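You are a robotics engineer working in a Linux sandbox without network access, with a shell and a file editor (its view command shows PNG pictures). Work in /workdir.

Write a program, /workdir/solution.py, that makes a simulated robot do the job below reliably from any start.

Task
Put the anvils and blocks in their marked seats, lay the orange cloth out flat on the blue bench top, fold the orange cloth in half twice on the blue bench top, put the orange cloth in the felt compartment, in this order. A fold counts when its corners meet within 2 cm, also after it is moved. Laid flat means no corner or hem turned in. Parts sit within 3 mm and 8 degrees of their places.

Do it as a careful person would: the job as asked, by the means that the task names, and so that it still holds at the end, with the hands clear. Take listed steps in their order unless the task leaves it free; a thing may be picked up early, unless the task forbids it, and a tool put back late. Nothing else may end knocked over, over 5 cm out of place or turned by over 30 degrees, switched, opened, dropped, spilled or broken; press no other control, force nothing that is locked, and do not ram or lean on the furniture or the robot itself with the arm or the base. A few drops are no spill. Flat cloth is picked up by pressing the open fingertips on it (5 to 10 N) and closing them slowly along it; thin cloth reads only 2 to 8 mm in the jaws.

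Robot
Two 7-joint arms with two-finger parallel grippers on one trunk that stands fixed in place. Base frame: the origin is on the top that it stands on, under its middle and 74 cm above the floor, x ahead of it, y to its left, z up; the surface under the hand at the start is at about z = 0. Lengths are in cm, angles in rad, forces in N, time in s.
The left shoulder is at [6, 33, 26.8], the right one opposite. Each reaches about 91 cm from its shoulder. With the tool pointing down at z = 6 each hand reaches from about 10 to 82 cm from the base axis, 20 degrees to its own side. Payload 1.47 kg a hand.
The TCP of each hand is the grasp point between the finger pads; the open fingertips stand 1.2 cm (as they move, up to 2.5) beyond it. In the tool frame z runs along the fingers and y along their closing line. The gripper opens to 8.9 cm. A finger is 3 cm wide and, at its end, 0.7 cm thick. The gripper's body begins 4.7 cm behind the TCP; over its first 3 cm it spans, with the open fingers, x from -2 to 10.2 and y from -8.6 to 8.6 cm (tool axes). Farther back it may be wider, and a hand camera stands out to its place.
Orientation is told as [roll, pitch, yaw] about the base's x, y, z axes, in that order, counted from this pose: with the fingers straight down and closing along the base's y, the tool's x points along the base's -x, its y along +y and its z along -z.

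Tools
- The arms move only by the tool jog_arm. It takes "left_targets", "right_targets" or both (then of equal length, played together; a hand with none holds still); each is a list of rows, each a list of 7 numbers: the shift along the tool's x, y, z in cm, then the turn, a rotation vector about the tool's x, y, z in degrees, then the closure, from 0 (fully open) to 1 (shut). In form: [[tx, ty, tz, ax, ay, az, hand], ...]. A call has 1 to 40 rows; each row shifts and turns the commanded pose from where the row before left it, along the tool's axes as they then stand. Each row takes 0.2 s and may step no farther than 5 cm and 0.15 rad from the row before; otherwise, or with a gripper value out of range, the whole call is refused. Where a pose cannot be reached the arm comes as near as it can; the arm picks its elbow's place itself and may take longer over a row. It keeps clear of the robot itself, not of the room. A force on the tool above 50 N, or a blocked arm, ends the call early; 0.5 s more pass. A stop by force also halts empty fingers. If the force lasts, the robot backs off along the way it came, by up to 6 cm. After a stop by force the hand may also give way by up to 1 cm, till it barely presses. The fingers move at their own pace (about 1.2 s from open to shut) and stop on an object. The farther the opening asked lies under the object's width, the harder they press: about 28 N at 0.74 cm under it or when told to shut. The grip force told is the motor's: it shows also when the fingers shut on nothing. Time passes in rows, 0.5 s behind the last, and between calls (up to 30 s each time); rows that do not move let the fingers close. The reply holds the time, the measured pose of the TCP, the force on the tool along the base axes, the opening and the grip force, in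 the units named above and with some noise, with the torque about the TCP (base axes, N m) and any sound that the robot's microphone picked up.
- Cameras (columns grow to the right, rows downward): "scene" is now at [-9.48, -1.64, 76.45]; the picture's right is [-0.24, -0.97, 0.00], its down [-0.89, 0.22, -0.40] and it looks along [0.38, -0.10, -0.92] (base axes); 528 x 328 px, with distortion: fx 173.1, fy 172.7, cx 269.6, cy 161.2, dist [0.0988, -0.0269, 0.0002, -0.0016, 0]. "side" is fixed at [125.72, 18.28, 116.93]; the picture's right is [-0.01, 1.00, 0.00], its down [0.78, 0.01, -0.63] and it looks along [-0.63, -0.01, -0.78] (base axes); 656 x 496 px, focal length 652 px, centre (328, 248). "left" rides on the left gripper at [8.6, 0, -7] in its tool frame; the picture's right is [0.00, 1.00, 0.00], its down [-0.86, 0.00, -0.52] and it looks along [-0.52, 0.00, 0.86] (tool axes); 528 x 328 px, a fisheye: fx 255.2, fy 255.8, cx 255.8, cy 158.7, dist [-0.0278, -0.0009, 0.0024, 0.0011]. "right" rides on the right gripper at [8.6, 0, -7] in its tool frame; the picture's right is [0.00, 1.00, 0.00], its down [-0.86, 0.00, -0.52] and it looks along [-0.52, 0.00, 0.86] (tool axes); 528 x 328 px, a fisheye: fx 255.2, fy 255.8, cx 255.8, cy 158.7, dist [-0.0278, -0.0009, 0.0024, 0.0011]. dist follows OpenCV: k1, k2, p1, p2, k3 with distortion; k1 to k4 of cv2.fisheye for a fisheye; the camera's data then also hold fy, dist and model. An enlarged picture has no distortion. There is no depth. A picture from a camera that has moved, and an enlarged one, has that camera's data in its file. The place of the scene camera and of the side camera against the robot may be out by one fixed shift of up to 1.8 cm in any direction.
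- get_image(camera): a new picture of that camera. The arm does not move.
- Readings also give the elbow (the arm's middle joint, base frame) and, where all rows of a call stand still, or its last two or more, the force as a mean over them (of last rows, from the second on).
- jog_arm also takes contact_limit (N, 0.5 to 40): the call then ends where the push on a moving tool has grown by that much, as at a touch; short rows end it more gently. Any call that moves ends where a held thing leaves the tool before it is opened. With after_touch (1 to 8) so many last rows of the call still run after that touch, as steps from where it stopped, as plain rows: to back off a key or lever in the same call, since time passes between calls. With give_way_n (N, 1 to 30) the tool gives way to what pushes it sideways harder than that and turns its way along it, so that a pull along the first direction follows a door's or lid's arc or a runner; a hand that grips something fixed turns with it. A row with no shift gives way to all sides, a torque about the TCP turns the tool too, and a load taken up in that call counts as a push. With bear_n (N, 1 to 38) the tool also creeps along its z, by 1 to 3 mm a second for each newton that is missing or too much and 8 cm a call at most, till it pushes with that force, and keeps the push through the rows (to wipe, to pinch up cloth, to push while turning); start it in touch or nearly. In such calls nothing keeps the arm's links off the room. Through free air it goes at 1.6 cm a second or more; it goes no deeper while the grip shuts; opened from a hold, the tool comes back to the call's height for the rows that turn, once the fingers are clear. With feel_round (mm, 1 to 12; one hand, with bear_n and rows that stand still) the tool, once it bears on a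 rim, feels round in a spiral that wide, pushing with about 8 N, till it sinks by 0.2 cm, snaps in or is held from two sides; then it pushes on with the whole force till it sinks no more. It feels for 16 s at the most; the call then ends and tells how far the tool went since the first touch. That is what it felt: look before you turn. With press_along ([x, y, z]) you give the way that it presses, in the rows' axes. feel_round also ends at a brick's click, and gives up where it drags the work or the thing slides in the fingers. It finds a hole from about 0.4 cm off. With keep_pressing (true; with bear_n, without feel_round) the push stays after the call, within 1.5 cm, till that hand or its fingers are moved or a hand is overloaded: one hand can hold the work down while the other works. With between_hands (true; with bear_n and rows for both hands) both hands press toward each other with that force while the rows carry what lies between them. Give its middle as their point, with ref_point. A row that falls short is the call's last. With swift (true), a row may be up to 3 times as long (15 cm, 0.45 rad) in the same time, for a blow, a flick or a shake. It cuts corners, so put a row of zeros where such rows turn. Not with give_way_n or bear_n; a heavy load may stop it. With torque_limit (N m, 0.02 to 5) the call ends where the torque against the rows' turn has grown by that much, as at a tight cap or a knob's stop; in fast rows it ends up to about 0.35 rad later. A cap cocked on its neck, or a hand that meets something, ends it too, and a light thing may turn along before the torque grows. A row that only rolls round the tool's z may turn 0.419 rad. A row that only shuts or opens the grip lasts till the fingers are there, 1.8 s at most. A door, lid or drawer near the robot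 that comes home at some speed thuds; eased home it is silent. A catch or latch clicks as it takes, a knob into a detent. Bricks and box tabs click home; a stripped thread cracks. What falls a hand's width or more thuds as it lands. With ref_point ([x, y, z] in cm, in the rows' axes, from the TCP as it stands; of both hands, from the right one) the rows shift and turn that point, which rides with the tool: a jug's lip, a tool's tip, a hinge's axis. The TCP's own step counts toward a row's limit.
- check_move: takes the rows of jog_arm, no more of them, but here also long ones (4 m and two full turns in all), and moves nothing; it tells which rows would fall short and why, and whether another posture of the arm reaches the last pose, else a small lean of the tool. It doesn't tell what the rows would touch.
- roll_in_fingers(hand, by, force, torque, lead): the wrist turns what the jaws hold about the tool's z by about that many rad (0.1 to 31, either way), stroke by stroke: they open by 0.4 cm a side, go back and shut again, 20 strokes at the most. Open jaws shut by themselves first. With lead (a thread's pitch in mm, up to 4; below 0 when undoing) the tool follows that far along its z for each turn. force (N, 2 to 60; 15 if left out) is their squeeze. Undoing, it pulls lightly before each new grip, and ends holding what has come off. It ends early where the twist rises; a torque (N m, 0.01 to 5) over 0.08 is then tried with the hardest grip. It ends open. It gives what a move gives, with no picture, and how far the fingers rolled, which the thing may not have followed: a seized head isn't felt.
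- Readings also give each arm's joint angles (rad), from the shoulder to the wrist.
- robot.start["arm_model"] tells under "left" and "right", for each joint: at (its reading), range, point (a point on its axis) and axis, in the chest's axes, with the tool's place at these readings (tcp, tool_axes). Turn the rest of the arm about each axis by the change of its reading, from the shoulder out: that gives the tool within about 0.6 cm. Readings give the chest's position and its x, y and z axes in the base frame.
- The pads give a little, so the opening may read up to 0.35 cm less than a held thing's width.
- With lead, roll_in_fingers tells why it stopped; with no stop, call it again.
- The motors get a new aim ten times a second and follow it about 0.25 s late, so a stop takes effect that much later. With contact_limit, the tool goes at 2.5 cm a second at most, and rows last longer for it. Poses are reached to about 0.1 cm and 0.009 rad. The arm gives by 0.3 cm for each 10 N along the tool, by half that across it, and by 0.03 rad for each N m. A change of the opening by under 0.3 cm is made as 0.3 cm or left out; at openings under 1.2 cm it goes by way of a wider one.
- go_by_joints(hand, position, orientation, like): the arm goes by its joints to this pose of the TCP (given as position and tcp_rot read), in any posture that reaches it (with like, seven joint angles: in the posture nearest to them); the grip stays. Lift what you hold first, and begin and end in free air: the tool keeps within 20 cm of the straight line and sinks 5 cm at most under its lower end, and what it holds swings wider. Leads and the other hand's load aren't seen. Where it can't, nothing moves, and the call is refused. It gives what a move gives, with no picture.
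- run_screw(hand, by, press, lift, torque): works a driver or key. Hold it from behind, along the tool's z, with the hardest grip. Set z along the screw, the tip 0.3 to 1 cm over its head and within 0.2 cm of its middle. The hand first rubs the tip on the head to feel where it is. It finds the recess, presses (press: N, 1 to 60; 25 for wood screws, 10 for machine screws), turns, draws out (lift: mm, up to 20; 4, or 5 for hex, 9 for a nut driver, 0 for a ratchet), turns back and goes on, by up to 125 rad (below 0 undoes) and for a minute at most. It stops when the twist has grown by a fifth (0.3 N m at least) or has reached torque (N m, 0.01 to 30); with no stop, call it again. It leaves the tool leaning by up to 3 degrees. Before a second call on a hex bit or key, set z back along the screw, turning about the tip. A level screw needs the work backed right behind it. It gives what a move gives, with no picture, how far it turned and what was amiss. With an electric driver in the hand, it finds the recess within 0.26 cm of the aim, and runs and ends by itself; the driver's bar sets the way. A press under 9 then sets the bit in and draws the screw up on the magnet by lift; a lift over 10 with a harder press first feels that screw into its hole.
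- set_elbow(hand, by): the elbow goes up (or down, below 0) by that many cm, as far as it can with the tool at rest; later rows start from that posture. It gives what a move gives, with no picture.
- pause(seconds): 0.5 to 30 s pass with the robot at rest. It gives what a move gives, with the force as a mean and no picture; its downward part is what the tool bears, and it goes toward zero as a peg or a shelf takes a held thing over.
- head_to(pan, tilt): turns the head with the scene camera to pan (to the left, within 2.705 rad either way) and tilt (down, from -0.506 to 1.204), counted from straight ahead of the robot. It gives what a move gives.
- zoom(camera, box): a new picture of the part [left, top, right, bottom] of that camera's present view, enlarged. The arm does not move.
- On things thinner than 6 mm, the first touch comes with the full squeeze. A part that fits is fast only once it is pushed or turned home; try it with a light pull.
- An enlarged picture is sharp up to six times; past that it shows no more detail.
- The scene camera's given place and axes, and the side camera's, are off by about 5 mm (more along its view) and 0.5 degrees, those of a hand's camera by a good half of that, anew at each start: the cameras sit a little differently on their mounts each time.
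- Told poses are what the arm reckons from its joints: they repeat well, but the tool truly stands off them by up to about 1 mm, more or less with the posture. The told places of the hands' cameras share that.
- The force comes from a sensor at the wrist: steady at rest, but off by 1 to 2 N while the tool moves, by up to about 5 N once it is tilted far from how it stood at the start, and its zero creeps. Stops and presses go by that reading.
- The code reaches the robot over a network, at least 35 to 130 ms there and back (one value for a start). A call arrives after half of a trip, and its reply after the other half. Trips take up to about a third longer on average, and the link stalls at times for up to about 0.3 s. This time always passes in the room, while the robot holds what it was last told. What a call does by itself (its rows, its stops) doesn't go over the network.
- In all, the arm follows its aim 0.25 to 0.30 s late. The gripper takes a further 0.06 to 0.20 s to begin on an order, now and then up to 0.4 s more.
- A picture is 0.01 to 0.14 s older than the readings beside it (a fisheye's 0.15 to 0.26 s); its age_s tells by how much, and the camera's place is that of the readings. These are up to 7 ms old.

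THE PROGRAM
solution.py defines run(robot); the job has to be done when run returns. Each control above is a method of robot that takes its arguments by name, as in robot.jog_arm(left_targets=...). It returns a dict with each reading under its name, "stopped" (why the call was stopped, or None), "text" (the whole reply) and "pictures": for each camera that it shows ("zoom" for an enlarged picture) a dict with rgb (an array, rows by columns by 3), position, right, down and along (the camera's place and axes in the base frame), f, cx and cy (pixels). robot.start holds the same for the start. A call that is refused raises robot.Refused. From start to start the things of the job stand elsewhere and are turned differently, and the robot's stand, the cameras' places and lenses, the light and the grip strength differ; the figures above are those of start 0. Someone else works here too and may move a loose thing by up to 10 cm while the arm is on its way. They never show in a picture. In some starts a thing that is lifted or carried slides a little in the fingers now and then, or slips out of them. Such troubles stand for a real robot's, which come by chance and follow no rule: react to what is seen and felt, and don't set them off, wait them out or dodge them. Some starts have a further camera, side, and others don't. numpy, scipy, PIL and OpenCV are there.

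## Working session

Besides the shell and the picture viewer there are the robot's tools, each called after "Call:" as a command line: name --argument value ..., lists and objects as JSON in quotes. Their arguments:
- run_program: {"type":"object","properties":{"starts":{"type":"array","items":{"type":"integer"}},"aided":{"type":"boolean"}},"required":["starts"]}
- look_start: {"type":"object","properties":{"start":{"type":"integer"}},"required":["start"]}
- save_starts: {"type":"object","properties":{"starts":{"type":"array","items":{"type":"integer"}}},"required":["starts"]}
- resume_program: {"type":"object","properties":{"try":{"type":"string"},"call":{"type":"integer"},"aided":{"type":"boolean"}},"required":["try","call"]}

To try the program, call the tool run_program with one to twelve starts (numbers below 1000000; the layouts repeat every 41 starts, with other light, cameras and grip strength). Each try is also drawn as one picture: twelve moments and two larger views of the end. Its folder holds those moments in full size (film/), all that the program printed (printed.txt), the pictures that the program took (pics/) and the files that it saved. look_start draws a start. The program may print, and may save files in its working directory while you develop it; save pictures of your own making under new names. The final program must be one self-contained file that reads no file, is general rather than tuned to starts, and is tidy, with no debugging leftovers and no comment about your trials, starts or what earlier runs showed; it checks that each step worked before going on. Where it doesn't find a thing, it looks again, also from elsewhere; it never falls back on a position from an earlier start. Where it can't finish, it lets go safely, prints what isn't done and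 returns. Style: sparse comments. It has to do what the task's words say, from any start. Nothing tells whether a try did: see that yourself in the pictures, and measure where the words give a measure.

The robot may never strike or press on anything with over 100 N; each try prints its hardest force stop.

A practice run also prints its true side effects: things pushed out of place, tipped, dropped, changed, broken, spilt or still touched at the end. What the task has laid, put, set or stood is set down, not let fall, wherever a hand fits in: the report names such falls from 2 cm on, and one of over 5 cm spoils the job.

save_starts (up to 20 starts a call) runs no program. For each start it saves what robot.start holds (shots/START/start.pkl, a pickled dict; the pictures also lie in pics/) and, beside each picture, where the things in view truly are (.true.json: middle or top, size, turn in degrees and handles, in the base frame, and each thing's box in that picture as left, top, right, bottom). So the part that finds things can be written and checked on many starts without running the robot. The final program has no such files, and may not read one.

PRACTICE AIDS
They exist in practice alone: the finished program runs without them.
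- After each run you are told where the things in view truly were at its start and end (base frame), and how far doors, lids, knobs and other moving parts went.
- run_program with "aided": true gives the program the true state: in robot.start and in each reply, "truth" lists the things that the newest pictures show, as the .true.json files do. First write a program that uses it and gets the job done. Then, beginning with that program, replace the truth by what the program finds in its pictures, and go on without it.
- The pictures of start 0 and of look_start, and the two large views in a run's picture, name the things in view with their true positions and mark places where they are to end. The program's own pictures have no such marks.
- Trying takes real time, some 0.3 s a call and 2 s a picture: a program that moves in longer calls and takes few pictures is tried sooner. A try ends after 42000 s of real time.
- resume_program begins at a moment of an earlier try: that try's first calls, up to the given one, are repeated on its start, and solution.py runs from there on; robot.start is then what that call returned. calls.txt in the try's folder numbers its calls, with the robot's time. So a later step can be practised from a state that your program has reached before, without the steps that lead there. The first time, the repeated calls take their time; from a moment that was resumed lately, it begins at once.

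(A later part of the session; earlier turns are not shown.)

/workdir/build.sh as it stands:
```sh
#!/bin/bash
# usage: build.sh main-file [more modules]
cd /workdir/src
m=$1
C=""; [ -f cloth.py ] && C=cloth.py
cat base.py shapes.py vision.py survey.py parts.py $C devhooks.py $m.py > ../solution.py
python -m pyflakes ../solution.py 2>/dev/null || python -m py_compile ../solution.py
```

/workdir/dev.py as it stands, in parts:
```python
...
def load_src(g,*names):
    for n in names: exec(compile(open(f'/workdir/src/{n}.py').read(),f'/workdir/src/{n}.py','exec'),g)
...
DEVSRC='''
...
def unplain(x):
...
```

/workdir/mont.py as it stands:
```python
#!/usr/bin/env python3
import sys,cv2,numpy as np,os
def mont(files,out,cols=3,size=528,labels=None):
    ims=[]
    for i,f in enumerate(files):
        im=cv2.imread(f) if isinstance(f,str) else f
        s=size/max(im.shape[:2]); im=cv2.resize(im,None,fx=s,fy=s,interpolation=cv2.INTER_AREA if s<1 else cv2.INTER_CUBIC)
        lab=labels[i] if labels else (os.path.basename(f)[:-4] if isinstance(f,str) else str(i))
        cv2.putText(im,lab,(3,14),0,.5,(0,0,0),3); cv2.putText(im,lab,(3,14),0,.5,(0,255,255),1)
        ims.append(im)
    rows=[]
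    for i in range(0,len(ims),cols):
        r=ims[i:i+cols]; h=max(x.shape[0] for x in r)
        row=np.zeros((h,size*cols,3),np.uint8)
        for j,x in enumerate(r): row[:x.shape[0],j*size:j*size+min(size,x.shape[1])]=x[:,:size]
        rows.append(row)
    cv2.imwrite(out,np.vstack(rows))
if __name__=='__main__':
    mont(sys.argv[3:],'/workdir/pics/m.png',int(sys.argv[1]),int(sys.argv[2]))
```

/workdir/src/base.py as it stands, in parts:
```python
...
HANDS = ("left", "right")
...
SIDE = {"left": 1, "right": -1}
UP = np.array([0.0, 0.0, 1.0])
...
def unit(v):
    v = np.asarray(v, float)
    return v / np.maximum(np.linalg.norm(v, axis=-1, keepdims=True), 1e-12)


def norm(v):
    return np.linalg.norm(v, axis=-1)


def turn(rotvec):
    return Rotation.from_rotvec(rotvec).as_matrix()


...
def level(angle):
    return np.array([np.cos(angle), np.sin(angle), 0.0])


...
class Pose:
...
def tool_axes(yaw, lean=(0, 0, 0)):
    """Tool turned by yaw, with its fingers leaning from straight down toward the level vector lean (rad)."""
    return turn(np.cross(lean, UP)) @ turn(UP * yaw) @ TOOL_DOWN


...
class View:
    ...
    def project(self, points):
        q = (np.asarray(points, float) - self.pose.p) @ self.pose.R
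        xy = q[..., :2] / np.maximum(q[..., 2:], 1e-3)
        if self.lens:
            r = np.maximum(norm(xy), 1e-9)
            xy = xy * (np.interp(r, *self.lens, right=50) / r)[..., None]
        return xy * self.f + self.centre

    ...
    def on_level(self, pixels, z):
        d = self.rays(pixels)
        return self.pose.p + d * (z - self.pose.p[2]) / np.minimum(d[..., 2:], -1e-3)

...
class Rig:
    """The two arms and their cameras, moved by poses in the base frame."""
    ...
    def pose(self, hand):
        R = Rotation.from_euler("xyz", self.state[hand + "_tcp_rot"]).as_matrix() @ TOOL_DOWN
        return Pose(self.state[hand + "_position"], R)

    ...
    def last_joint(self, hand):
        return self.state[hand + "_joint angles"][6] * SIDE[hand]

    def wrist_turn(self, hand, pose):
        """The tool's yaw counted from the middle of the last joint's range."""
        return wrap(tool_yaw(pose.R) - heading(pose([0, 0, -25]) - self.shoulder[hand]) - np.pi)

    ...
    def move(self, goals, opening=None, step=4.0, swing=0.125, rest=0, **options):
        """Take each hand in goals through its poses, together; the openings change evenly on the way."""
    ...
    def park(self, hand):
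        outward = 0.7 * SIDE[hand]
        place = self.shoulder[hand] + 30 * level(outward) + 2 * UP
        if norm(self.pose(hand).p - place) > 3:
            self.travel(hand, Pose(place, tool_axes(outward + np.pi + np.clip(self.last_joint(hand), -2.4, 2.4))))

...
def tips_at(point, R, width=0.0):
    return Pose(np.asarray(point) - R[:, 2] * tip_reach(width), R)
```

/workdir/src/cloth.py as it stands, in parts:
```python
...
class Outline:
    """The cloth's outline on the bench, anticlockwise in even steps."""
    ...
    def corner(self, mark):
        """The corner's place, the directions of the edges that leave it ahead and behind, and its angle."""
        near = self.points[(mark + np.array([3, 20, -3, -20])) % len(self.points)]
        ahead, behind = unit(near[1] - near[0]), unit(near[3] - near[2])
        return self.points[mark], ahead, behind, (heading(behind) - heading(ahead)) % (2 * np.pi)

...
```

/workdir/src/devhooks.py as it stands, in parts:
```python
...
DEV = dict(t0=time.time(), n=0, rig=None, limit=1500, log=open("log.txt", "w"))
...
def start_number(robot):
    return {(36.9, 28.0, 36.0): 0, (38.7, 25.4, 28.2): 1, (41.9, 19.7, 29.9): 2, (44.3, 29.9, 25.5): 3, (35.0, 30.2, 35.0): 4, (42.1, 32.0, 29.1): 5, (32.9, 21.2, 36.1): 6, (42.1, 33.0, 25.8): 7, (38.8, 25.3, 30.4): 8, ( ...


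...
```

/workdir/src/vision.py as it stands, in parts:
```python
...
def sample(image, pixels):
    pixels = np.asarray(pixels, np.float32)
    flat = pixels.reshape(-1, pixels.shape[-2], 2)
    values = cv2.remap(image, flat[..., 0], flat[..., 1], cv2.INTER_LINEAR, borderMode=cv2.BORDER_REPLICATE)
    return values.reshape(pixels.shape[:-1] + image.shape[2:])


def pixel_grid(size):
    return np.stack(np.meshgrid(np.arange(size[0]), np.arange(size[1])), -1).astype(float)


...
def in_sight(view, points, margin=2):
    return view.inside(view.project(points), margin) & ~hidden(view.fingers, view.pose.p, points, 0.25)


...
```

View /workdir/pics/m.png

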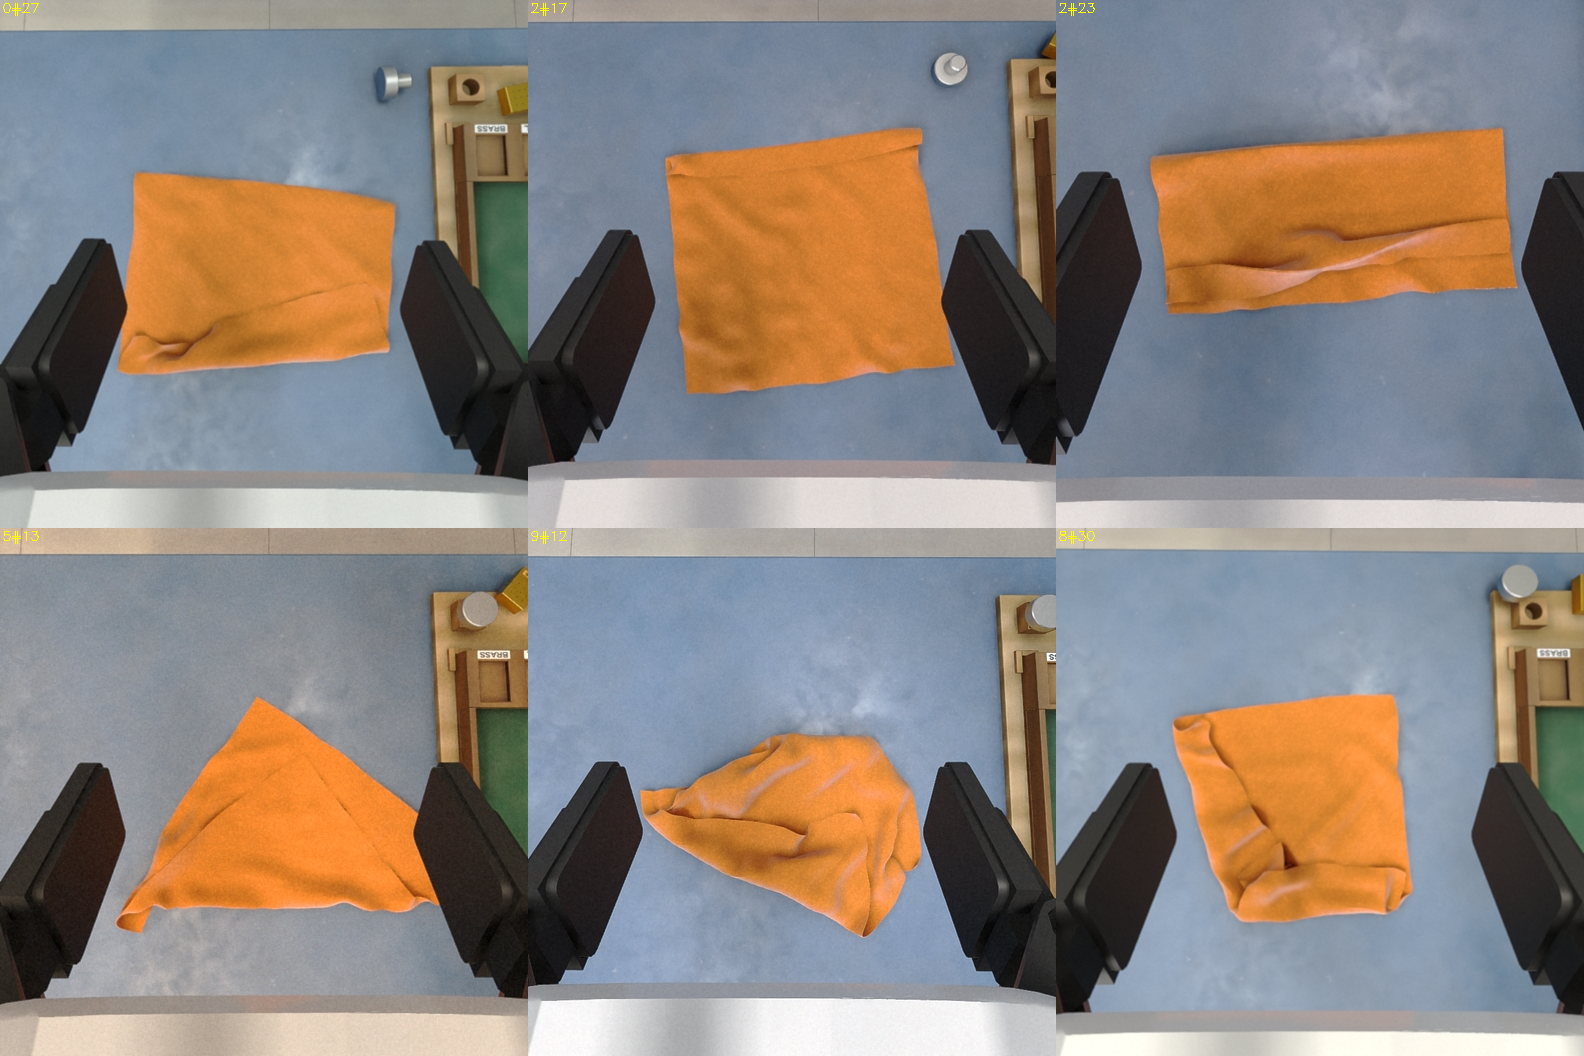

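```bash
cd /workdir; cat > t7.py <<'E'
from dev import *
load_src(globals(),'base','shapes','vision','survey'); exec(DEVSRC)
for s in range(12):
    m=[];dg=[]
    for f in sorted(glob.glob(f'runs/008_start{s}/d*.pkl')):
        d=pickle.load(open(f,'rb'))
        for t in d['truth'] or []:
            if t['name']=='orange cloth':
                c=np.array(t['own_corners']); m.append(norm(c-np.roll(c,-1,0))); dg.append(norm(c-np.roll(c,2,0)).max())
    print(s,np.max(m,0),max(dg))
E
python t7.py; grep -h -E "pressed|pinched|carried" runs/008_start2/log.txt | cut -c1-170; sed -n 20,75p runs/008_start2/log.txt | cut -c1-110
```

```text
0 [20.45 30.62 21.16 28.35] 33.924032779137555
1 [21.19 20.23 24.14 17.98] 32.088003989029914
2 [30.92 25.61 30.77 25.5 ] 39.83465827643059
3 [16.32 19.7  22.92 19.98] 30.605228311515663
4 [20.72 17.3  21.56 20.83] 28.962562041366443
5 [30.48 29.92 30.05 22.12] 39.53972685793366
6 [19.63 24.11 25.38 21.02] 30.881871704933946
7 [14.71 21.29 18.98 19.89] 29.073355499494728
8 [19.77 20.41 23.21 24.09] 29.856657549029162
9 [23.91 25.15 28.71 24.79] 32.29551052391029
10 [18.94 14.02 21.97 21.3 ] 32.2001552791287
11 [23.93 17.67 28.4  30.13] 34.33686066022926
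[31 215] pressed: {'left': ([-0.1, -0.1,  5.9])}
[35 325] pinched: {'left': (([-3.2,  2.6, 20.8]), 0.42)}
[40 447] carried: {'left': 0.34}
[44 552] carried: {'left': 0.34}
[58 732] pressed: {'right': ([-0.1,  0.6,  2.2]), 'left': ([-0.3, -0.1,  5.5])}
[63 878] pinched: {'right': (([ 1.5, -0.3,  8.3]), 0.42), 'left': (([ 2.5, -1.8, 16.8]), 0.23)}
[68 1032] carried: {'left': 0.23, 'right': 0.11}
[72 1123] carried: {'left': 0.23, 'right': 0.11}
[87 1292] pressed: {'right': ([0.2, 0.2, 0.3]), 'left': ([-0.8, -0.4,  3.9])}
[91 1383] pinched: {'right': (([-2.3,  1.7,  7. ]), 0.23), 'left': (([-2.6,  1.7, 17.6]), 0.65)}
[96 1497] carried: {'left': 0.23, 'right': 0.23}
[101 1590] carried: {'left': 0.23, 'right': 0.23}
[116 1723] pressed: {'right': ([0.2, 0.5, 2.7]), 'left': ([-0.3, -0.8,  3.9])}
[120 1788] pinched: {'right': (([-0.7, -0.7, 11.5]), 0.23), 'left': (([ 2. , -2. , 12.9]), 0.23)}
[125 1876] carried: {'right': 0.23, 'left': 0.23}
[139 1985] pressed: {'left': ([ 0. , -0.3,  4.1])}
[143 2039] pinched: {'left': (([ 0.8,  2.2, 16.1]), 0.65)}
[149 2145] carried: {'left': 0.42}
[161 2260] pressed: {'left': ([-0.7,  1.6, 10.5])}
[165 2331] pinched: {'left': (([-3.9, -2.9, 26.5]), 0.42)}
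[171 2433] carried: {'left': 0.15}
[40 447] carried: {'left': 0.34}
[44 552] jog: {'left': ([62.04, 37.33,  3.38])} None 
[44 552] carried: {'left': 0.34}
[44 559] held: #3 0.34 ([[52.0, 1.7, 0.1], [58.7, -0.1, 0.1], [61.8, 4.8, 0.7], [34.6, -4.9, 2.7]], 4.2, 0.31)
[47 618] held: #4 3.99 ([[52.0, 1.8, 0.1], [58.6, -0.3, 0.1], [60.0, 4.8, 0.8], [34.2, -5.0, 2.5]], 4.3, 0.32)
[49 646] jog: {'left': ([66.93, 42.25,  8.37])} None 
[52 658] jog: {'left': ([52.64, 21.55, 36.02]), 'right': ([26.13, -9.95, 22.4 ])} None 
[52 662] look: #5 304.09 3.60 ([[53.9, 2.0, 0.1], [61.2, 0.0, 0.3], [64.7, 4.6, 1.4], [36.6, -5.1, 2.8]], 4.0,
[52 662] spread: [[36.72 -5.11 -0.  ] |  [64.23 -1.01 -0.  ]] 27.81
[56 690] jog: {'right': ([49.42, 16.34,  4.34]), 'left': ([64.16, 35.85,  4.29])} None 
[58 732] jog: {'right': ([49.68, 16.32,  2.45]), 'left': ([64.18, 35.98,  2.76])} None 
[58 732] pressed: {'right': ([-0.1,  0.6,  2.2]), 'left': ([-0.3, -0.1,  5.5])}
[60 781] jog: {'right': ([49.63, 16.31,  2.44]), 'left': ([64.24, 35.91,  2.61])} None 
[63 878] jog: {'right': ([48.18, 17.48,  2.51]), 'left': ([62.74, 36.91,  2.8 ])} None 
[63 878] pinched: {'right': (([ 1.5, -0.3,  8.3]), 0.42), 'left': (([ 2.5, -1.8, 16.8]), 0.23)}
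[64 932] jog: {'right': ([47.76, 17.48,  3.8 ]), 'left': ([61.99, 37.37,  3.27])} None 
[64 945] held: #6 0.11 ([[54.2, 5.0, 0.1], [60.4, 2.5, 0.1], [63.8, 4.6, 2.2], [36.4, -1.2, 2.0]], 3.7, 0.32)
[64 950] held: #7 0.23 ([[54.2, 5.0, 0.1], [60.4, 2.5, 0.1], [63.8, 4.6, 2.2], [36.4, -1.2, 2.0]], 3.7, 0.32)
[68 1032] jog: {'left': ([66.96, 17.39, 31.89]), 'right': ([50.01, -0.29, 31.69])} None 
[68 1032] carried: {'left': 0.23, 'right': 0.11}
[72 1123] jog: {'left': ([47.13, 36.97,  3.23]), 'right': ([30.05, 19.7 ,  3.16])} None 
[72 1123] carried: {'left': 0.23, 'right': 0.11}
[72 1131] held: #8 0.23 ([[43.5, -1.3, 0.1], [52.6, 4.6, 1.5], [54.2, 14.9, 0.4], [25.3, 13.1, 1.3]], 4.1, 0.3
[72 1139] held: #9 0.11 ([[43.5, -1.3, 0.1], [52.6, 4.6, 1.5], [54.2, 14.9, 0.4], [25.4, 13.1, 1.3]], 4.1, 0.3
[74 1192] held: #10 4.03 ([[43.2, -0.8, 0.1], [52.0, 2.7, 1.2], [55.2, 14.3, 0.3], [24.8, 11.3, 0.4]], 4.3, 0.
[77 1222] jog: {'left': ([42.21, 41.96,  8.26]), 'right': ([25.02, 24.66,  8.23])} None 
[80 1240] jog: {'left': ([49.08, 18.02, 36.03]), 'right': ([26.08, -9.89, 22.35])} None 
[80 1243] look: #11 366.29 2.59 ([[43.2, -0.8, 0.1], [52.5, 3.4, 1.5], [53.9, 18.3, 0.4], [24.7, 11.4, 0.3]], 
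[80 1243] spread: [[24.49 11.01 -0.  ] |  [53.62 18.34 -0.  ]] 30.04
[85 1267] jog: {'right': ([32.15, 17.13,  4.28]), 'left': ([45.87, 40.  ,  4.27])} None 
[87 1292] jog: {'right': ([32.32, 17.21,  2.4 ]), 'left': ([45.99, 40.14,  2.56])} None 
[87 1292] pressed: {'right': ([0.2, 0.2, 0.3]), 'left': ([-0.8, -0.4,  3.9])}
[88 1311] jog: {'right': ([32.31, 17.2 ,  2.3 ]), 'left': ([45.98, 40.13,  2.55])} None 
[91 1383] jog: {'right': ([33.67, 16.37,  2.38]), 'left': ([47.58, 39.05,  2.67])} None 
[91 1383] pinched: {'right': (([-2.3,  1.7,  7. ]), 0.23), 'left': (([-2.6,  1.7, 17.6]), 0.65)}
[92 1412] jog: {'right': ([34.1 , 15.97,  3.98]), 'left': ([47.32, 39.08,  3.57])} None 
[92 1417] held: #12 0.23 ([[43.3, -0.7, 0.2], [52.5, 3.3, 1.6], [54.3, 15.0, 1.6], [25.6, 7.2, 1.6]], 4.5, 0.3
[92 1422] held: #13 0.23 ([[43.3, -0.7, 0.2], [52.5, 3.3, 1.5], [54.3, 15.0, 1.6], [25.6, 7.2, 1.6]], 4.5, 0.3
[96 1497] jog: {'left': ([42.56, 43.41, 31.77]), 'right': ([23.89, 24.58, 31.82])} None 
[96 1497] carried: {'left': 0.23, 'right': 0.23}
[101 1590] jog: {'left': ([62.29, 23.54,  3.2 ]), 'right': ([43.46,  4.7 ,  3.22])} None 
[101 1590] carried: {'left': 0.23, 'right': 0.23}
[101 1595] held: #14 0.23 ([[20.2, 14.1, 0.6], [50.9, 18.4, 0.1], [54.0, -7.0, 1.2], [24.2, -7.0, 0.8]], 3.5, 
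[101 1600] held: #15 0.23 ([[20.2, 14.1, 0.6], [50.9, 18.4, 0.1], [54.0, -7.0, 1.2], [24.2, -7.0, 0.7]], 3.4, 
[103 1639] held: #16 3.95 ([[20.3, 14.2, 0.6], [50.9, 18.4, 0.1], [54.3, -5.9, 0.8], [24.5, -6.6, 1.9]], 3.0, 
[106 1664] jog: {'left': ([67.27, 18.58,  8.27]), 'right': ([48.48, -0.28,  8.13])} None 
[109 1682] jog: {'left': ([49.03, 18.03, 35.97]), 'right': ([26.14, -9.9 , 22.49])} None 
[109 1685] look: #17 850.29 0.87 ([[20.9, 14.1, 0.6], [51.4, 17.5, 0.2], [54.3, -7.6, 1.4], [24.3, -11.2, 1.7]
[114 1703] jog: {'right': ([46.07,  1.67,  4.33]), 'left': ([63.2 , 22.98,  4.41])} None 
[116 1723] jog: {'right': ([46.03,  1.65,  2.46]), 'left': ([63.22, 23.08,  2.55])} None 
[116 1723] pressed: {'right': ([0.2, 0.5, 2.7]), 'left': ([-0.3, -0.8,  3.9])}
[117 1739] jog: {'right': ([46.06,  1.69,  2.45]), 'left': ([63.29, 23.09,  2.53])} None 
[120 1788] jog: {'right': ([44.6 ,  2.99,  2.54]), 'left': ([61.86, 24.18,  2.6 ])} None 
[120 1788] pinched: {'right': (([-0.7, -0.7, 11.5]), 0.23), 'left': (([ 2. , -2. , 12.9]), 0.23)}
[121 1808] jog: {'right': ([44.3 ,  2.7 ,  3.72]), 'left': ([61.31, 24.62,  3.52])} None 
[121 1811] held: #18 0.23 ([[21.0, 14.1, 0.6], [51.5, 17.3, 0.1], [54.1, -5.4, 4.1], [23.6, -9.2, 2.5]], 4.1, 
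```

```bash
cd /workdir; grep -n -B4 -A8 -m1 SHORT runs/008_start10/log.txt | cut -c1-170; head -c 600 runs/008_start10/calls.txt; grep -c SHORT runs/008_start*/log.txt | tr '\n' ' '; grep -h "check:" runs/007_start*/log.txt | grep -v "every row" | cut -c1-330 | head -4
```

```text
21-[44 557] jog: {'left': ([66.12, 40.98,  3.49])} None 
22-[44 557] carried: {'left': 0.29}
23-[44 565] held: #3 0.29 ([[24.7, 5.0, 0.1], [43.5, 2.8, 0.1], [56.0, 6.9, 2.1], [41.2, -8.4, 0.1]], 3.6, 0.32)
24-[51 719] held: #4 2.52 ([[24.7, 5.0, 0.1], [43.5, 2.8, 0.1], [55.4, 7.3, 1.4], [41.2, -8.4, 0.1]], 3.9, 0.33)
25:[52 748] jog: {'left': ([67.05, 42.05,  3.92])} None SHORT
26-[53 769] jog: {'left': ([66.88, 41.99,  7.89]), 'right': ([29.41, -6.82, 22.51])} None SHORT
27-[53 772] look: #5 314.62 4.27 ([[24.7, 5.0, 0.1], [43.5, 2.8, 0.1], [56.8, 6.9, 1.8], [41.2, -8.4, 0.1]], 3.8, 0.33)
28-[53 772] spread: [[28.33 -6.35  0.  ] |  [52.51 -3.12  0.  ]] 24.39
29-[55 783] jog: {'right': ([34.26, -1.78, 20.34]), 'left': ([66.64, 40.7 , 12.  ])} None SHORT
30-[56 791] jog: {'right': ([34.94, -1.17, 19.59]), 'left': ([66.71, 40.57, 11.91])} None SHORT
31-[58 797] jog: {'right': ([35.66, -0.47, 18.94]), 'left': ([66.83, 40.54, 11.81])} None SHORT
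32-[58 797] pressed: {'right': ([0.1, 0. , 0. ]), 'left': ([0.4, 0.6, 0.1])}
33-[58 801] jog: {'right': ([36.89,  0.91, 17.65]), 'left': ([66.88, 40.41, 11.7 ])} None SHORT
1 0.1 s get_image
2 4.1 s jog_arm
3 7.4 s jog_arm
4 7.5 s get_image
5 7.7 s zoom
6 9.8 s jog_arm
7 10.0 s zoom
8 14.5 s jog_arm
9 14.6 s zoom
10 19.5 s jog_arm
11 19.6 s zoom
12 24.8 s jog_arm
13 24.9 s zoom
14 28.0 s jog_arm
15 29.9 s jog_arm
16 30.8 s jog_arm
17 33.6 s jog_arm
18 34.8 s jog_arm
19 34.9 s zoom
20 38.4 s jog_arm
21 43.7 s jog_arm
22 43.9 s zoom
23 50.6 s jog_arm
24 50.8 s zoom
25 52.0 s jog_arm
26 53.3 s jog_arm
27 53.4 s zoom
28 55.4 s jog_arm
29 56.5 s jog_arm
30 57.6 s jog_arm
31 58.5 s jog_arm
32 59.4 s jog_arm
33 60.8 s jog_arm
34 60.9 s get_image
35 61.1 s zoom
36 61.3 sruns/008_start0/log.txt:0 runs/008_start1/log.txt:6 runs/008_start10/log.txt:38 runs/008_start11/log.txt:0 runs/008_start2/log.txt:0 runs/008_start3/log.txt:0 runs/008_start4/log.txt:10 runs/008_start5/log.txt:0 runs/008_start6/log.txt:0 runs/008_start7/log.txt:8 runs/008_start8/log.txt:0 runs/008_start9/log.txt:0 [38 250] check: right hand would fall short: row 7, 8 (row 7: the arm is stretched; short by 1.1 cm and 0.105 rad; another posture of the arm reaches the last pose)
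[38 253] check: right hand would fall short: row 7, 8 (row 7: the arm is stretched; short by 1.1 cm and 0.105 rad; another posture of the arm reaches the last pose)
[38 254] check: right hand would fall short: row 7, 8 (row 7: the arm is stretched; short by 1.1 cm and 0.105 rad; another posture of the arm reaches the last pose)
[105 445] check: left hand would fall short: row 8, 9, 10 (row 8: the arm would meet the other arm; short by 1.0 cm and 0.0 rad; another posture of the arm reaches the last pose)
```

```bash
cd /workdir; python - <<'E'
import pickle,numpy as np
np.set_printoptions(precision=3,suppress=True)
s=pickle.load(open('shots/0/start.pkl','rb'))
for h in ('left','right'):
    m=s['arm_model'][h]
    print(h,{k:v for k,v in m.items() if k!='joints'})
    for j in m['joints']: print(j)
E
cat src/parts.py
```

```text
left {'at': [0.79378, -0.62849, -0.43022, 2.15932, -0.24714, 1.56643, -2.70264], 'range': [[-3.05433, 3.05433], [-2.02458, 2.05949], [-3.05433, 3.05433], [-0.05236, 3.15905], [-3.05433, 3.05433], [-1.65806, 3.10669], [-3.05433, 3.05433]], 'point': [[6.0, 33.0, 0.0], [6.0, 33.0, 0.0], [-6.08, 45.28, 23.71], [-1.81, 44.06, 26.51], [30.03, 31.2, 33.87], [30.03, 31.2, 33.87], [36.9, 27.96, 24.16]], 'axis': [[0.0, 0.0, -1.0], [0.713, 0.7012, 0.0], [0.4122, -0.4192, -0.809], [0.4115, 0.8778, -0.2452], [-0.905, 0.4255, 0.0046], [0.4255, 0.905, -0.0006], [0.0005, 0.0004, 1.0]], 'slides': [False, False, False, False, False, False, False], 'tcp': [36.89, 27.95, 9.18], 'tool_axes': [[-1.0, 0.0005, 0.0005], [0.0005, 1.0, -0.0004], [-0.0005, -0.0004, -1.0]]}


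def shoulder_height(name):
    """The level, in a part's own frame, that is flush with the case's top when it is seated."""
    return CASE_TOP - SEATS[name][2]


def grasps(name):
    """Ways to hold a part: the tool's pose in the part's frame, the width, and the share of its side under the pads."""
    body = SHAPES[name].solids[0]
    low, high = shoulder_height(name), body.pose.p[2] + body.half[2]
    side = np.stack(np.meshgrid(np.linspace(-1, 1, 7) * (0.3 if body.round else 1.3), 0, np.linspace(low, high, 9)), -1)
    for pitch in np.radians(np.arange(-180, 180, 7.5)):
        R = turn([0, pitch, 0]) @ TOOL_DOWN
        corner = 1.55 * abs(np.sin(pitch))
        for x in np.arange(-1.5, 1.6, 0.3):
            tips = Pose([x, 0, low + corner + 0.14 if abs(pitch) < 1.6 else high - corner - 0.25], R)
            on_pad = tips.inv()(side)
            cover = np.mean((np.abs(on_pad[..., 0]) < 1.45) & (on_pad[..., 2] < 0)) - 0.03 * abs(x)
            if cover > 0.35 and (abs(x) < 0.7 or corner > 0.3):
                for spin in spins(24 if body.round else 4, 2 * np.pi):
                    width = 2 * (body.half[0] if body.round else np.abs(spin[:, 1]) @ body.half)
                    yield Pose(R=spin) @ tips_at(tips.p, R, width), round(width, 1), cover


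def awkwardness(R):
    return (np.pi - tilt_of(R)) ** 2 + 2 * min(R[2, 0], 0) ** 2 + 2 * R[2, 1] ** 2


class Seating:
    """Puts the anvils and the blocks in their seats."""

    def __init__(self, site):
        self.site, self.rig = site, site.rig
        self.parts, self.seated, self.doubted, self.failed = {}, {}, {}, []
        self.take_in(site.measure("right", site.views_of_parts))

    def take_in(self, views):
        site, self.views = self.site, views
        site.views += views[::2]
        site.bench = Bench(site.views, site.case)
        seated = {name: site.case @ pose for name, pose in self.seated.items()}
        self.parts = find_parts(views, site.case, site.bench, list(SHAPES), seated)
        debug("found", self, views)

    def search(self, name, last_seen):
        spots = [self.site.case([u, v, 2]) for u, v in ((1, -12), (20, -14), (-14, -12), (5, 8))]
        for middle in ([] if last_seen is None else [at_height(last_seen + spots[0], 4) / 2]) + spots:
            views = self.site.views_of_parts(middle=middle)
            self.site.refit("right", views)
            self.take_in(views)
            if name in self.parts:
                return
        raise Trouble(f"the {name} was not found")

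    def obstacles(self, name):
        others = [s for other, pose in self.parts.items() if other != name for s in SHAPES[other].placed(pose)]
        return CASE.placed(self.site.case) + others

    def note_if_seated(self, name, pose, case):
        local = case.inv() @ pose
        turned = 0 if SHAPES[name] is FLAT_ANVIL else wrap(2 * heading(local.R[:, 0])) / 2
        debug("seat error", name, local.p - SEATS[name], np.degrees([tilt_of(local.R), turned]))
        if norm(local.p - SEATS[name]) < 0.26 and max(tilt_of(local.R), abs(turned)) < np.radians(5):
            self.seated[name] = local
        return name in self.seated

    def at_rest(self, name, pose):
        """The measured pose, set right by what the part stands in or on."""
        shape, case = SHAPES[name], self.site.case
        upright = turn(UP * heading(pose.R[:, 0]))
        for stand in STANDS:
            place = case(stand.pose([0, 0, stand.half[2] - shoulder_height(name)]))
            if shape is not BLOCK and norm(pose.p - place) < 0.6 and tilt_of(pose.R) < 0.2:
                return Pose(place, upright)
        if shape is BLOCK and tilt_of(pose.R) < 0.08:
            pose = Pose(pose.p, upright)
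        rises = [z for z in np.arange(-0.2, 0.45, 0.04) if gap(CASE.placed(case), pose(shape.points) + UP * z) > 0.01]
        return pose.shifted(UP * rises[0]) if rises and rises[0] > -0.2 else pose

    def free_felt(self, name):
        spots = self.site.case(FELT + np.array([[0, 0, 0], [5, 0, 0], [-5, 0, 0], [0, 5, 0]]))
        return max(spots, key=lambda spot: min([7] + [norm(p.p - spot) for n, p in self.parts.items() if n != name]))

    def goals(self, name):
        """Lists of poses to take the part to, best first: its seat, else the felt, to be gripped anew there."""
        shape, case = SHAPES[name], self.site.case
        ways = {FLAT_ANVIL: 6, VEE_ANVIL: 2, BLOCK: 1}[shape]
        yield [case @ Pose(SEATS[name], spin) for spin in spins(ways, 2 * np.pi)]
        for tilt in (0, 90) if shape is BLOCK else (0, 68, 90):
            if tilt == 0 or np.radians(tilt + 10) < tilt_of(self.parts[name].R):
                R = turn([0, np.radians(tilt), 0])
                yield [Pose(self.free_felt(name) - UP * (shape.points @ R[2]).min(), spin @ R) for spin in spins(8, 2 * np.pi)]

    def options(self, name, goals):
        rig, holds, options = self.rig, [], []
        for grasp, width, cover in grasps(name):
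            pick = self.parts[name] @ grasp
            if max(pick.R[2, 2], (goals[0].R @ grasp.R)[2, 2]) < -0.47 and abs(pick.R[2, 1]) < 0.6:
                repeats = sum(norm(pick.p - f.p) < 2 and np.trace(pick.R.T @ f.R) > 2.7 for f in self.failed)
                cost = awkwardness(pick.R) + 1.6 * awkwardness(goals[0].R @ grasp.R) - 1.5 * cover + repeats
                holds.append((cost, grasp, pick, width))
        for cost, grasp, pick, width in sorted(holds, key=lambda hold: hold[0])[:1000]:
            for goal, hand in product(goals, HANDS):
                place = goal @ grasp
                twists = [rig.wrist_turn(hand, pose) for pose in (pick, place)]
                spans = [norm((pose([0, 0, -25]) - rig.shoulder[hand])[:2]) for pose in (pick, place)]
                if max(map(abs, twists)) < 2.75 and 13 < min(spans) and max(spans) < 72:
                    strain = (0.04 * abs(twists[0] - twists[1]) + 0.2 * sum(max(abs(t) - 2.2, 0) for t in twists)
                              + 0.05 * sum(max(24 - s, s - 64, 0) for s in spans) + 0.5 * (hand == "left"))
                    options.append((cost + strain, hand, pick, place, width, goal))
        return sorted(options, key=lambda option: option[0])

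    def plan(self, name):
        """The easiest free way to take the part on: hand, tool pose, width, opening and the part's goal."""
        rig, obstacles, skins, rooms = self.rig, self.obstacles(name) + ROBOT_FEET, {}, {}

        def room(pose, width, rise=0.0):
            if width not in skins:
                skins[width] = gripper_points(width)
            if (pose, width, rise) not in rooms:
                rooms[pose, width, rise] = gap(obstacles, withdrawn(pose, rise)(skins[width]))
            return rooms[pose, width, rise]

        for goals in self.goals(name):
            options, beyond = self.options(name, goals), []
            for spare, margin in ((2.0, 0.13), (1.2, 0.1), (0.7, 0.03)):
                for cost, hand, pick, place, width, goal in options:
                    if spare > 1 and cost > options[0][0] + 1.6 / spare:
                        break
                    if any(room(pick, width + w, z) < margin for w, z in ((0, 0), (spare + 0.3, 0), (spare / 2, 0), (spare, 1.5))):
                        continue
                    if any(room(place, width + w, z) < m for w, z, m in ((0, 0, 0.03), (1.1, 0, 0.03), (1.1, 0.5, 0.25))):
                        continue
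                    if any(h == hand and np.trace(a.T @ pick.R) + np.trace(b.T @ place.R) > 5.75 for h, a, b in beyond):
                        continue
                    rig.park(OTHER[hand])
                    if rig.reaches(hand, rig.route(hand, pick) + [pick.shifted(UP * 7), place.shifted(UP * 4), place]):
                        debug("plan", name, hand, cost, options[0][0], spare, len(options), np.degrees(np.pi - np.array([tilt_of(pick.R), tilt_of(place.R)])), width, self.site.case.inv()(goal.p))
                        return hand, pick, width, width + spare, goal
                    beyond.append((hand, pick.R, place.R))
        raise Trouble(f"there is no free way to grip the {name}")

    def confirm(self, name, hand):
        """Look at the part from close by; it may have been moved since it was found."""
        shape, pose, screens = SHAPES[name], self.parts[name], self.obstacles(name)
        view = self.rig.close_up(hand, pose.p, 4.5)
        seen, agreement = fit_pose([view], shape, pose, screens)
        debug("confirm", name, view, pose, seen, agreement)
        again = name in self.doubted and norm(self.doubted[name] - pose.p) < 0.4
        if agreement < (0.2 if again else 0.4) or norm(np.cross(seen.p - pose.p, unit(pose.p - view.pose.p))) > 0.5:
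            self.doubted[name] = pose.p
            raise Trouble(f"the {name} is no longer where it was")
        return self.at_rest(name, fit_pose([view] + self.views, shape, pose, screens, slack=[0.01] + [0.1] * len(self.views))[0])

    def pick_up(self, name, hand, pick, width, opening):
        """Grip the part; gives its pose in the tool's frame."""
        rig = self.rig
        rig.travel(hand, withdrawn(pick, 5.5), FULL_OPEN - 1)
        pose = self.confirm(name, hand)
        pick = pick.shifted(pose.p - self.parts[name].p)
        self.failed.append(pick)
        rig.move({hand: withdrawn(pick, 4.5)}, opening, rest=2)
        rig.move({hand: pick}, step=0.45, contact_limit=6)
        if norm(rig.pose(hand).p - pick.p) > 0.35:
            raise Trouble(f"the fingers did not get round the {name}")
        rig.grip(hand, width - 1.0, rows=6, rest=2)
        debug("gripped", name, rig.width(hand), width, rig.force(hand))
        if abs(rig.width(hand) - width + 0.15) > 0.4:
            raise Trouble(f"the {name} is not properly in the fingers")
        held = rig.pose(hand).inv() @ pose
        squeezed = (pick.inv() @ self.parts[name]).R[1] if SHAPES[name] is BLOCK else unit(held.R[1] * [1, 1, 0])
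        return Pose(held.p * [1, 0, 1], turn(np.cross(held.R @ squeezed, [0, 1, 0])) @ held.R)

    def carry(self, name, hand, held, goal):
        rig, obstacles = self.rig, self.obstacles(name)
        width, here, there = rig.width(hand), rig.pose(hand), goal @ held.inv()
        points = np.vstack([gripper_points(width), held(SHAPES[name].points)])
        for height in np.arange(max(here.p[2] + 2.8, there.p[2]), 25, 0.5):
            route = [Pose(at_height(end.p, height), end.R) for end in (here, here, there, there)]
            if all(gap(obstacles, pose(points)) > 1.2 for leg in rig.path(hand, route, 1.5, 0.15)[1:] for pose in leg):
                break
        reply = rig.move({hand: [here.shifted(UP * z) for z in (0.3, 0.9, 1.8)] + route + [there]}, step=2.5, swing=0.11, rest=2)
        if reply["stopped"] or rig.width(hand) < width - 0.45:
            raise Trouble(f"the {name} did not stay in the fingers")

    def look_at_seat(self, name, hand, pose):
        """A close picture of the part at its seat, and the case's pose as that picture shows it."""
        view = self.rig.close_up(hand, pose.p, 7.5)
        screens = self.obstacles(name)[len(CASE.solids):] + SHAPES[name].placed(pose)
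        case, agreement = fit_pose([view], SEAT_ROW, self.site.case, screens, freedom=np.eye(6)[[0, 1, 2, 5]])
        debug("seat row", name, view, self.site.case, case, agreement)
        return view, case if agreement > 0.55 else None

    def aim(self, name, hand, held, goal):
        """See how the part sits in the fingers; gives that and the goal, both as the camera has them."""
        shape, tool = SHAPES[name], self.rig.pose(hand)
        pose = tool @ held
        view, case = self.look_at_seat(name, hand, pose)
        if case is None:
            return held, None
        axes = [tool.R[:, 1]] + [pose.R[:, 2]] * (shape is VEE_ANVIL)
        freedom = np.vstack([np.eye(6)[:3], *[np.pad(axis, (3, 0)) for axis in axes]])
        seen, agreement = fit_pose([view], shape, pose, freedom=freedom)
        if agreement < SURE:
            guesses = [Pose(pose.p - UP * drop + tool.R[:, 0] * aside, turn(axes[0] * swing) @ pose.R)
                       for drop in (0, 0.5, 1.0) for aside in (-0.4, 0, 0.4) for swing in (-0.2, 0, 0.2)]
            seen, agreement = max((fit_pose([view], shape, g, freedom=freedom) for g in guesses), key=lambda fit: fit[1])
        debug("in hand", name, view, pose, seen, agreement)
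        if agreement < 0.35:
            return held, goal
        return tool.inv() @ seen, case @ self.site.case.inv() @ goal

    def lower(self, hand, target):
        """Straight down until the part bears; gives how far above the target the tool has stopped."""
        here = self.rig.pose(hand)
        self.rig.move({hand: Pose(at_height(here.p, target.p[2] - 0.25), here.R)}, step=0.25, contact_limit=10)
        debug("lowered", self.rig.pose(hand).p - target.p, self.rig.force(hand), self.rig.width(hand))
        return self.rig.pose(hand).p[2] - target.p[2]

    def ease_in(self, hand, radius):
        """Small circles under a light push, so that the seat's chamfer guides the part in."""
        here = self.rig.pose(hand)
        circles = [here.shifted(level(4 * np.pi * s) * radius - UP * 0.4 * min(2 * s, 1)) for s in np.arange(1, 17) / 16]
        self.rig.move({hand: circles + [here.shifted(-UP * 0.4)]}, rest=2)
        debug("eased", self.rig.pose(hand).p - here.p, self.rig.force(hand))

    def insert(self, name, hand, held, goal):
        rig = self.rig
        depth = shoulder_height(name) - SHAPES[name].foot
        self.carry(name, hand, held, goal.shifted(UP * (depth + 0.9)))
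        for attempt in range(3):
            held, seat = self.aim(name, hand, held, goal)
            if seat is None:
                break
            target = seat @ held.inv()
            above = target.shifted(UP * (depth + 0.4))
            correction = norm((above.p - rig.pose(hand).p)[:2]) + 4 * norm(rotvec(above.R.T @ rig.pose(hand).R))
            rig.move({hand: above}, step=0.5, swing=0.05, rest=3)
            if correction > 0.7 and attempt == 0:
                continue
            left = self.lower(hand, target)
            for radius in (0.14, 0.24):
                if left > 0.3:
                    self.ease_in(hand, radius)
                    left = self.lower(hand, target)
            if not self.holds(hand):
                raise Trouble(f"the {name} did not stay in the fingers")
            if left < 0.45 * depth:
                return
            rig.move({hand: rig.pose(hand).shifted(UP * (depth + 0.8 - left))}, step=0.5, rest=2)
        self.set_down(name, hand, held, Pose(self.free_felt(name) - UP * SHAPES[name].foot, goal.R))
        self.let_go(hand)
        raise Trouble(f"the {name} did not go into its seat")

    def set_down(self, name, hand, held, goal):
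        self.carry(name, hand, held, goal.shifted(UP * 1.2))
        self.lower(hand, goal @ held.inv())

    def holds(self, hand):
        return self.rig.width(hand) > self.rig.opening[hand] + 0.4

    def let_go(self, hand):
        rig = self.rig
        if self.holds(hand):
            rig.grip(hand, rig.width(hand) + 1.2, rows=6, rest=2)
        rig.move({hand: [withdrawn(rig.pose(hand), z) for z in (0.3, 1.0, 4.0)]}, step=1.5, rest=2)

    def transfer(self, name):
        rig = self.rig
        self.parts[name] = self.at_rest(name, self.parts[name])
        hand, pick, width, opening, goal = self.plan(name)
        final = norm(goal.p - self.site.case(SEATS[name])) < 1
        try:
            held = self.pick_up(name, hand, pick, width, opening)
            (self.insert if final else self.set_down)(name, hand, held, goal)
        except Trouble:
            if self.holds(hand):
                rig.move({hand: Pose(at_height(rig.pose(hand).p, 2), rig.pose(hand).R)}, step=0.4, contact_limit=5)
            raise
        finally:
            self.let_go(hand)
        self.failed.pop()
        self.parts[name] = goal
        if final:
            rig.grip(hand, FULL_OPEN - 1)
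            self.check_seat(name, hand, goal)

    def check_seat(self, name, hand, goal):
        """One picture tells little about distance, so a small miss along the line of sight is let pass."""
        view, case = self.look_at_seat(name, hand, goal)
        if case:
            goal = case @ self.site.case.inv() @ goal
            seen, agreement = fit_pose([view], SHAPES[name], goal, self.obstacles(name))
            debug("seated", name, view, goal, seen, agreement)
            sight = unit(goal.p - view.pose.p)
            if agreement > SURE:
                self.note_if_seated(name, seen.shifted(sight * np.clip((goal.p - seen.p) @ sight, -0.4, 0.4)), case)

    def run(self):
        tries, last_seen = dict.fromkeys(SHAPES, 0), {}
        while len(self.seated) < len(SHAPES):
            name = min((n for n in SHAPES if n not in self.seated), key=lambda n: tries[n] // 3)
            if tries[name] >= 9:
                raise Trouble("not seated: " + ", ".join(n for n in SHAPES if n not in self.seated))
            tries[name] += 1
            try:
                if name not in self.parts:
                    self.search(name, last_seen.get(name))
                if not self.note_if_seated(name, self.parts[name], self.site.case):
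                    self.transfer(name)
            except Trouble as trouble:
                print(trouble)
                debug("TROUBLE", str(trouble))
            if name in self.parts and name not in self.seated:
                last_seen[name] = self.parts.pop(name).p


def withdrawn(tool, distance):
    """The tool raised in the plane of its pads."""
    return tool.shifted(unit(UP - tool.R[:, 1] * tool.R[2, 1]) * distance)Traceback (most recent call last):
  File "<stdin>", line 7, in <module>
KeyError: 'joints'
```

```bash
cd /workdir
cat > t8.py <<'E'
from dev import *
load_src(globals(),'base','shapes','vision','survey','cloth'); exec(DEVSRC)
T_,F_=[],[]
for s in range(12):
    for f in sorted(glob.glob(f'runs/008_start{s}/d*_look.pkl')):
        d=unplain(pickle.load(open(f,'rb'))); v=d['view']
        T=[t for t in d['truth'] or [] if t['name']=='orange cloth']
        if not T or d['outline'] is None or v.pose.p[2]<35: continue
        o=Outline(d['outline']); c=v.on_level(v.project(T[0]['own_corners']),0.2)*[1,1,0]
        for m in o.marks:
            p,a,b,ang=o.corner(m)
            if abs(ang-np.pi/2)>0.6 or not in_sight(v,p+np.array([level(x)*2.5 for x in range(6)])).all(): continue
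            i=unit(a+b); j=np.cross(UP,i); g=pixel_grid([90,90])/10
            P=p+(g[...,:1]-4.5)*j+(g[...,1:]-2)*i+UP*.2
            im=sample(v.rgb,v.project(P))[...,::-1]
            (T_ if norm(c-p).min()<1.3 else F_).append(im)
print(len(T_),len(F_))
def grid(L,n=16):
    L=L+[np.zeros_like(L[0])]*(-len(L)%n); return np.vstack([np.hstack(L[i:i+n]) for i in range(0,len(L),n)])
cv2.imwrite('pics/m.png',np.vstack([grid(T_[:64]),np.zeros((20,1440,3),np.uint8),grid(F_[:80])]))
E
python t8.py
```

```text
60 132
```

View /workdir/pics/m.png

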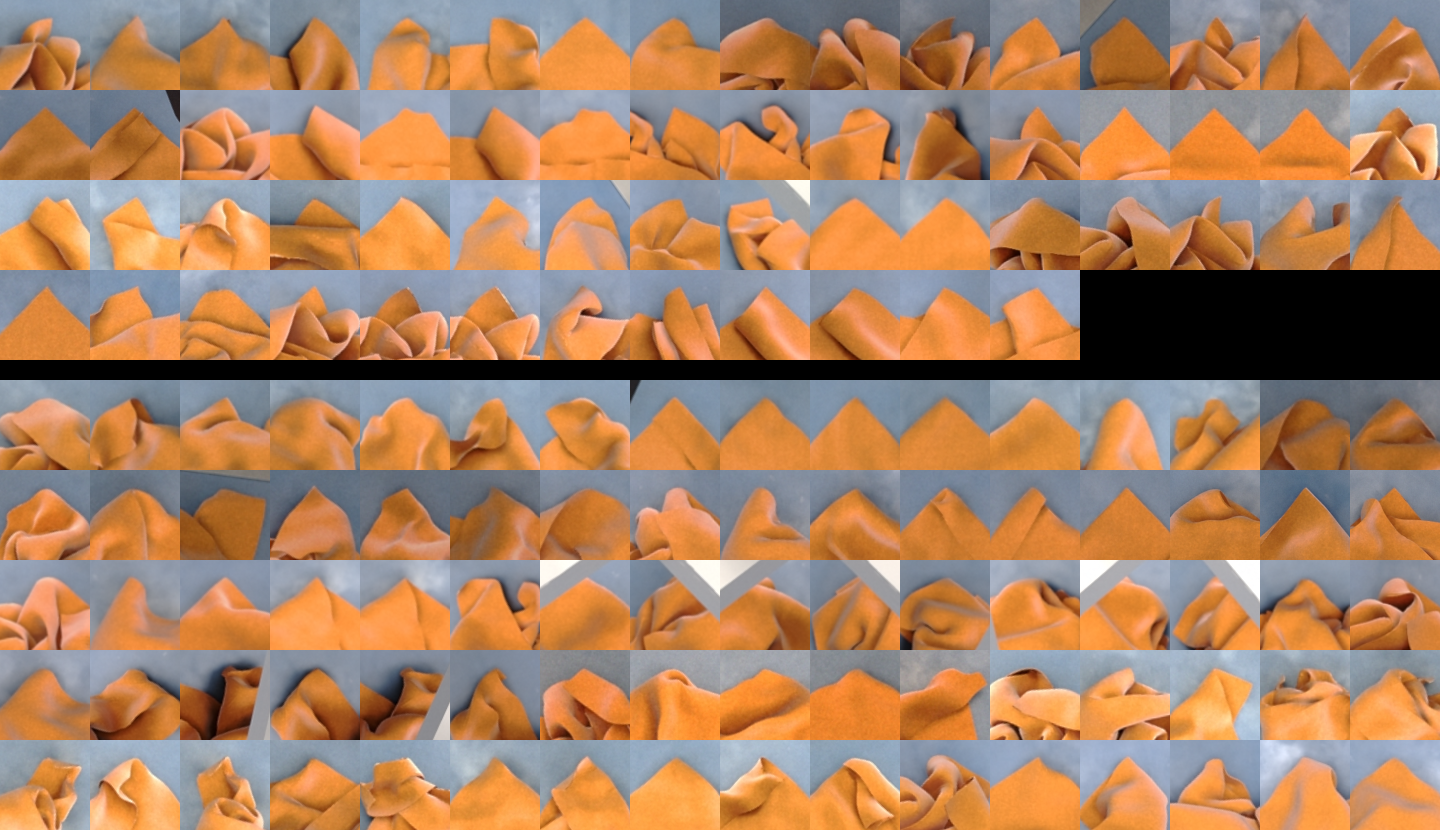

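```bash
cd /workdir; cat > src/exp3.py <<'E'


def run(robot):
    rig = DEV["rig"] = Rig(robot)
    n = start_number(robot)
    case = Pose([27.635, -1.495, 0], turn(UP * np.pi / 4))
    mid, phi, cams = {0: ((30.5, -2), 90, (0, 180)), 1: ((23, 4), 50, (0, 180)), 3: ((34, -8), 50, (0, 180)),
                      4: ((30, 0), 0, (0, 0)), 5: ((25, 0), 60, (0, 0)), 6: ((30, 5), -25, (0, 0))}[n]
    phi = np.radians(phi + 45)
    def poses(span, z):
        return {h: tips_at(case([*mid, z]) + SIDE[h] * span / 2 * level(phi), tool_axes(phi + np.radians(c) + np.pi)) for h, c in zip(HANDS, cams)}
    rig.park("right"); rig.park("left")
    rig.move(poses(26, 12), 4.0, rest=2)
    r = rig.move(poses(8, 12), step=0.2, contact_limit=5)
    print(n, round(norm(rig.pose("left").p - rig.pose("right").p), 1), r["stopped"], r["text"][:160].replace("\n", " "))
    r = rig.move(poses(22, 12), rest=2)
    print(round(norm(rig.pose("left").p - rig.pose("right").p), 1), [round(rig.last_joint(h), 2) for h in HANDS], [round(rig.wrist_turn(h, rig.pose(h)), 2) for h in HANDS])
E
./build.sh exp3
```

```text
(no output)
```

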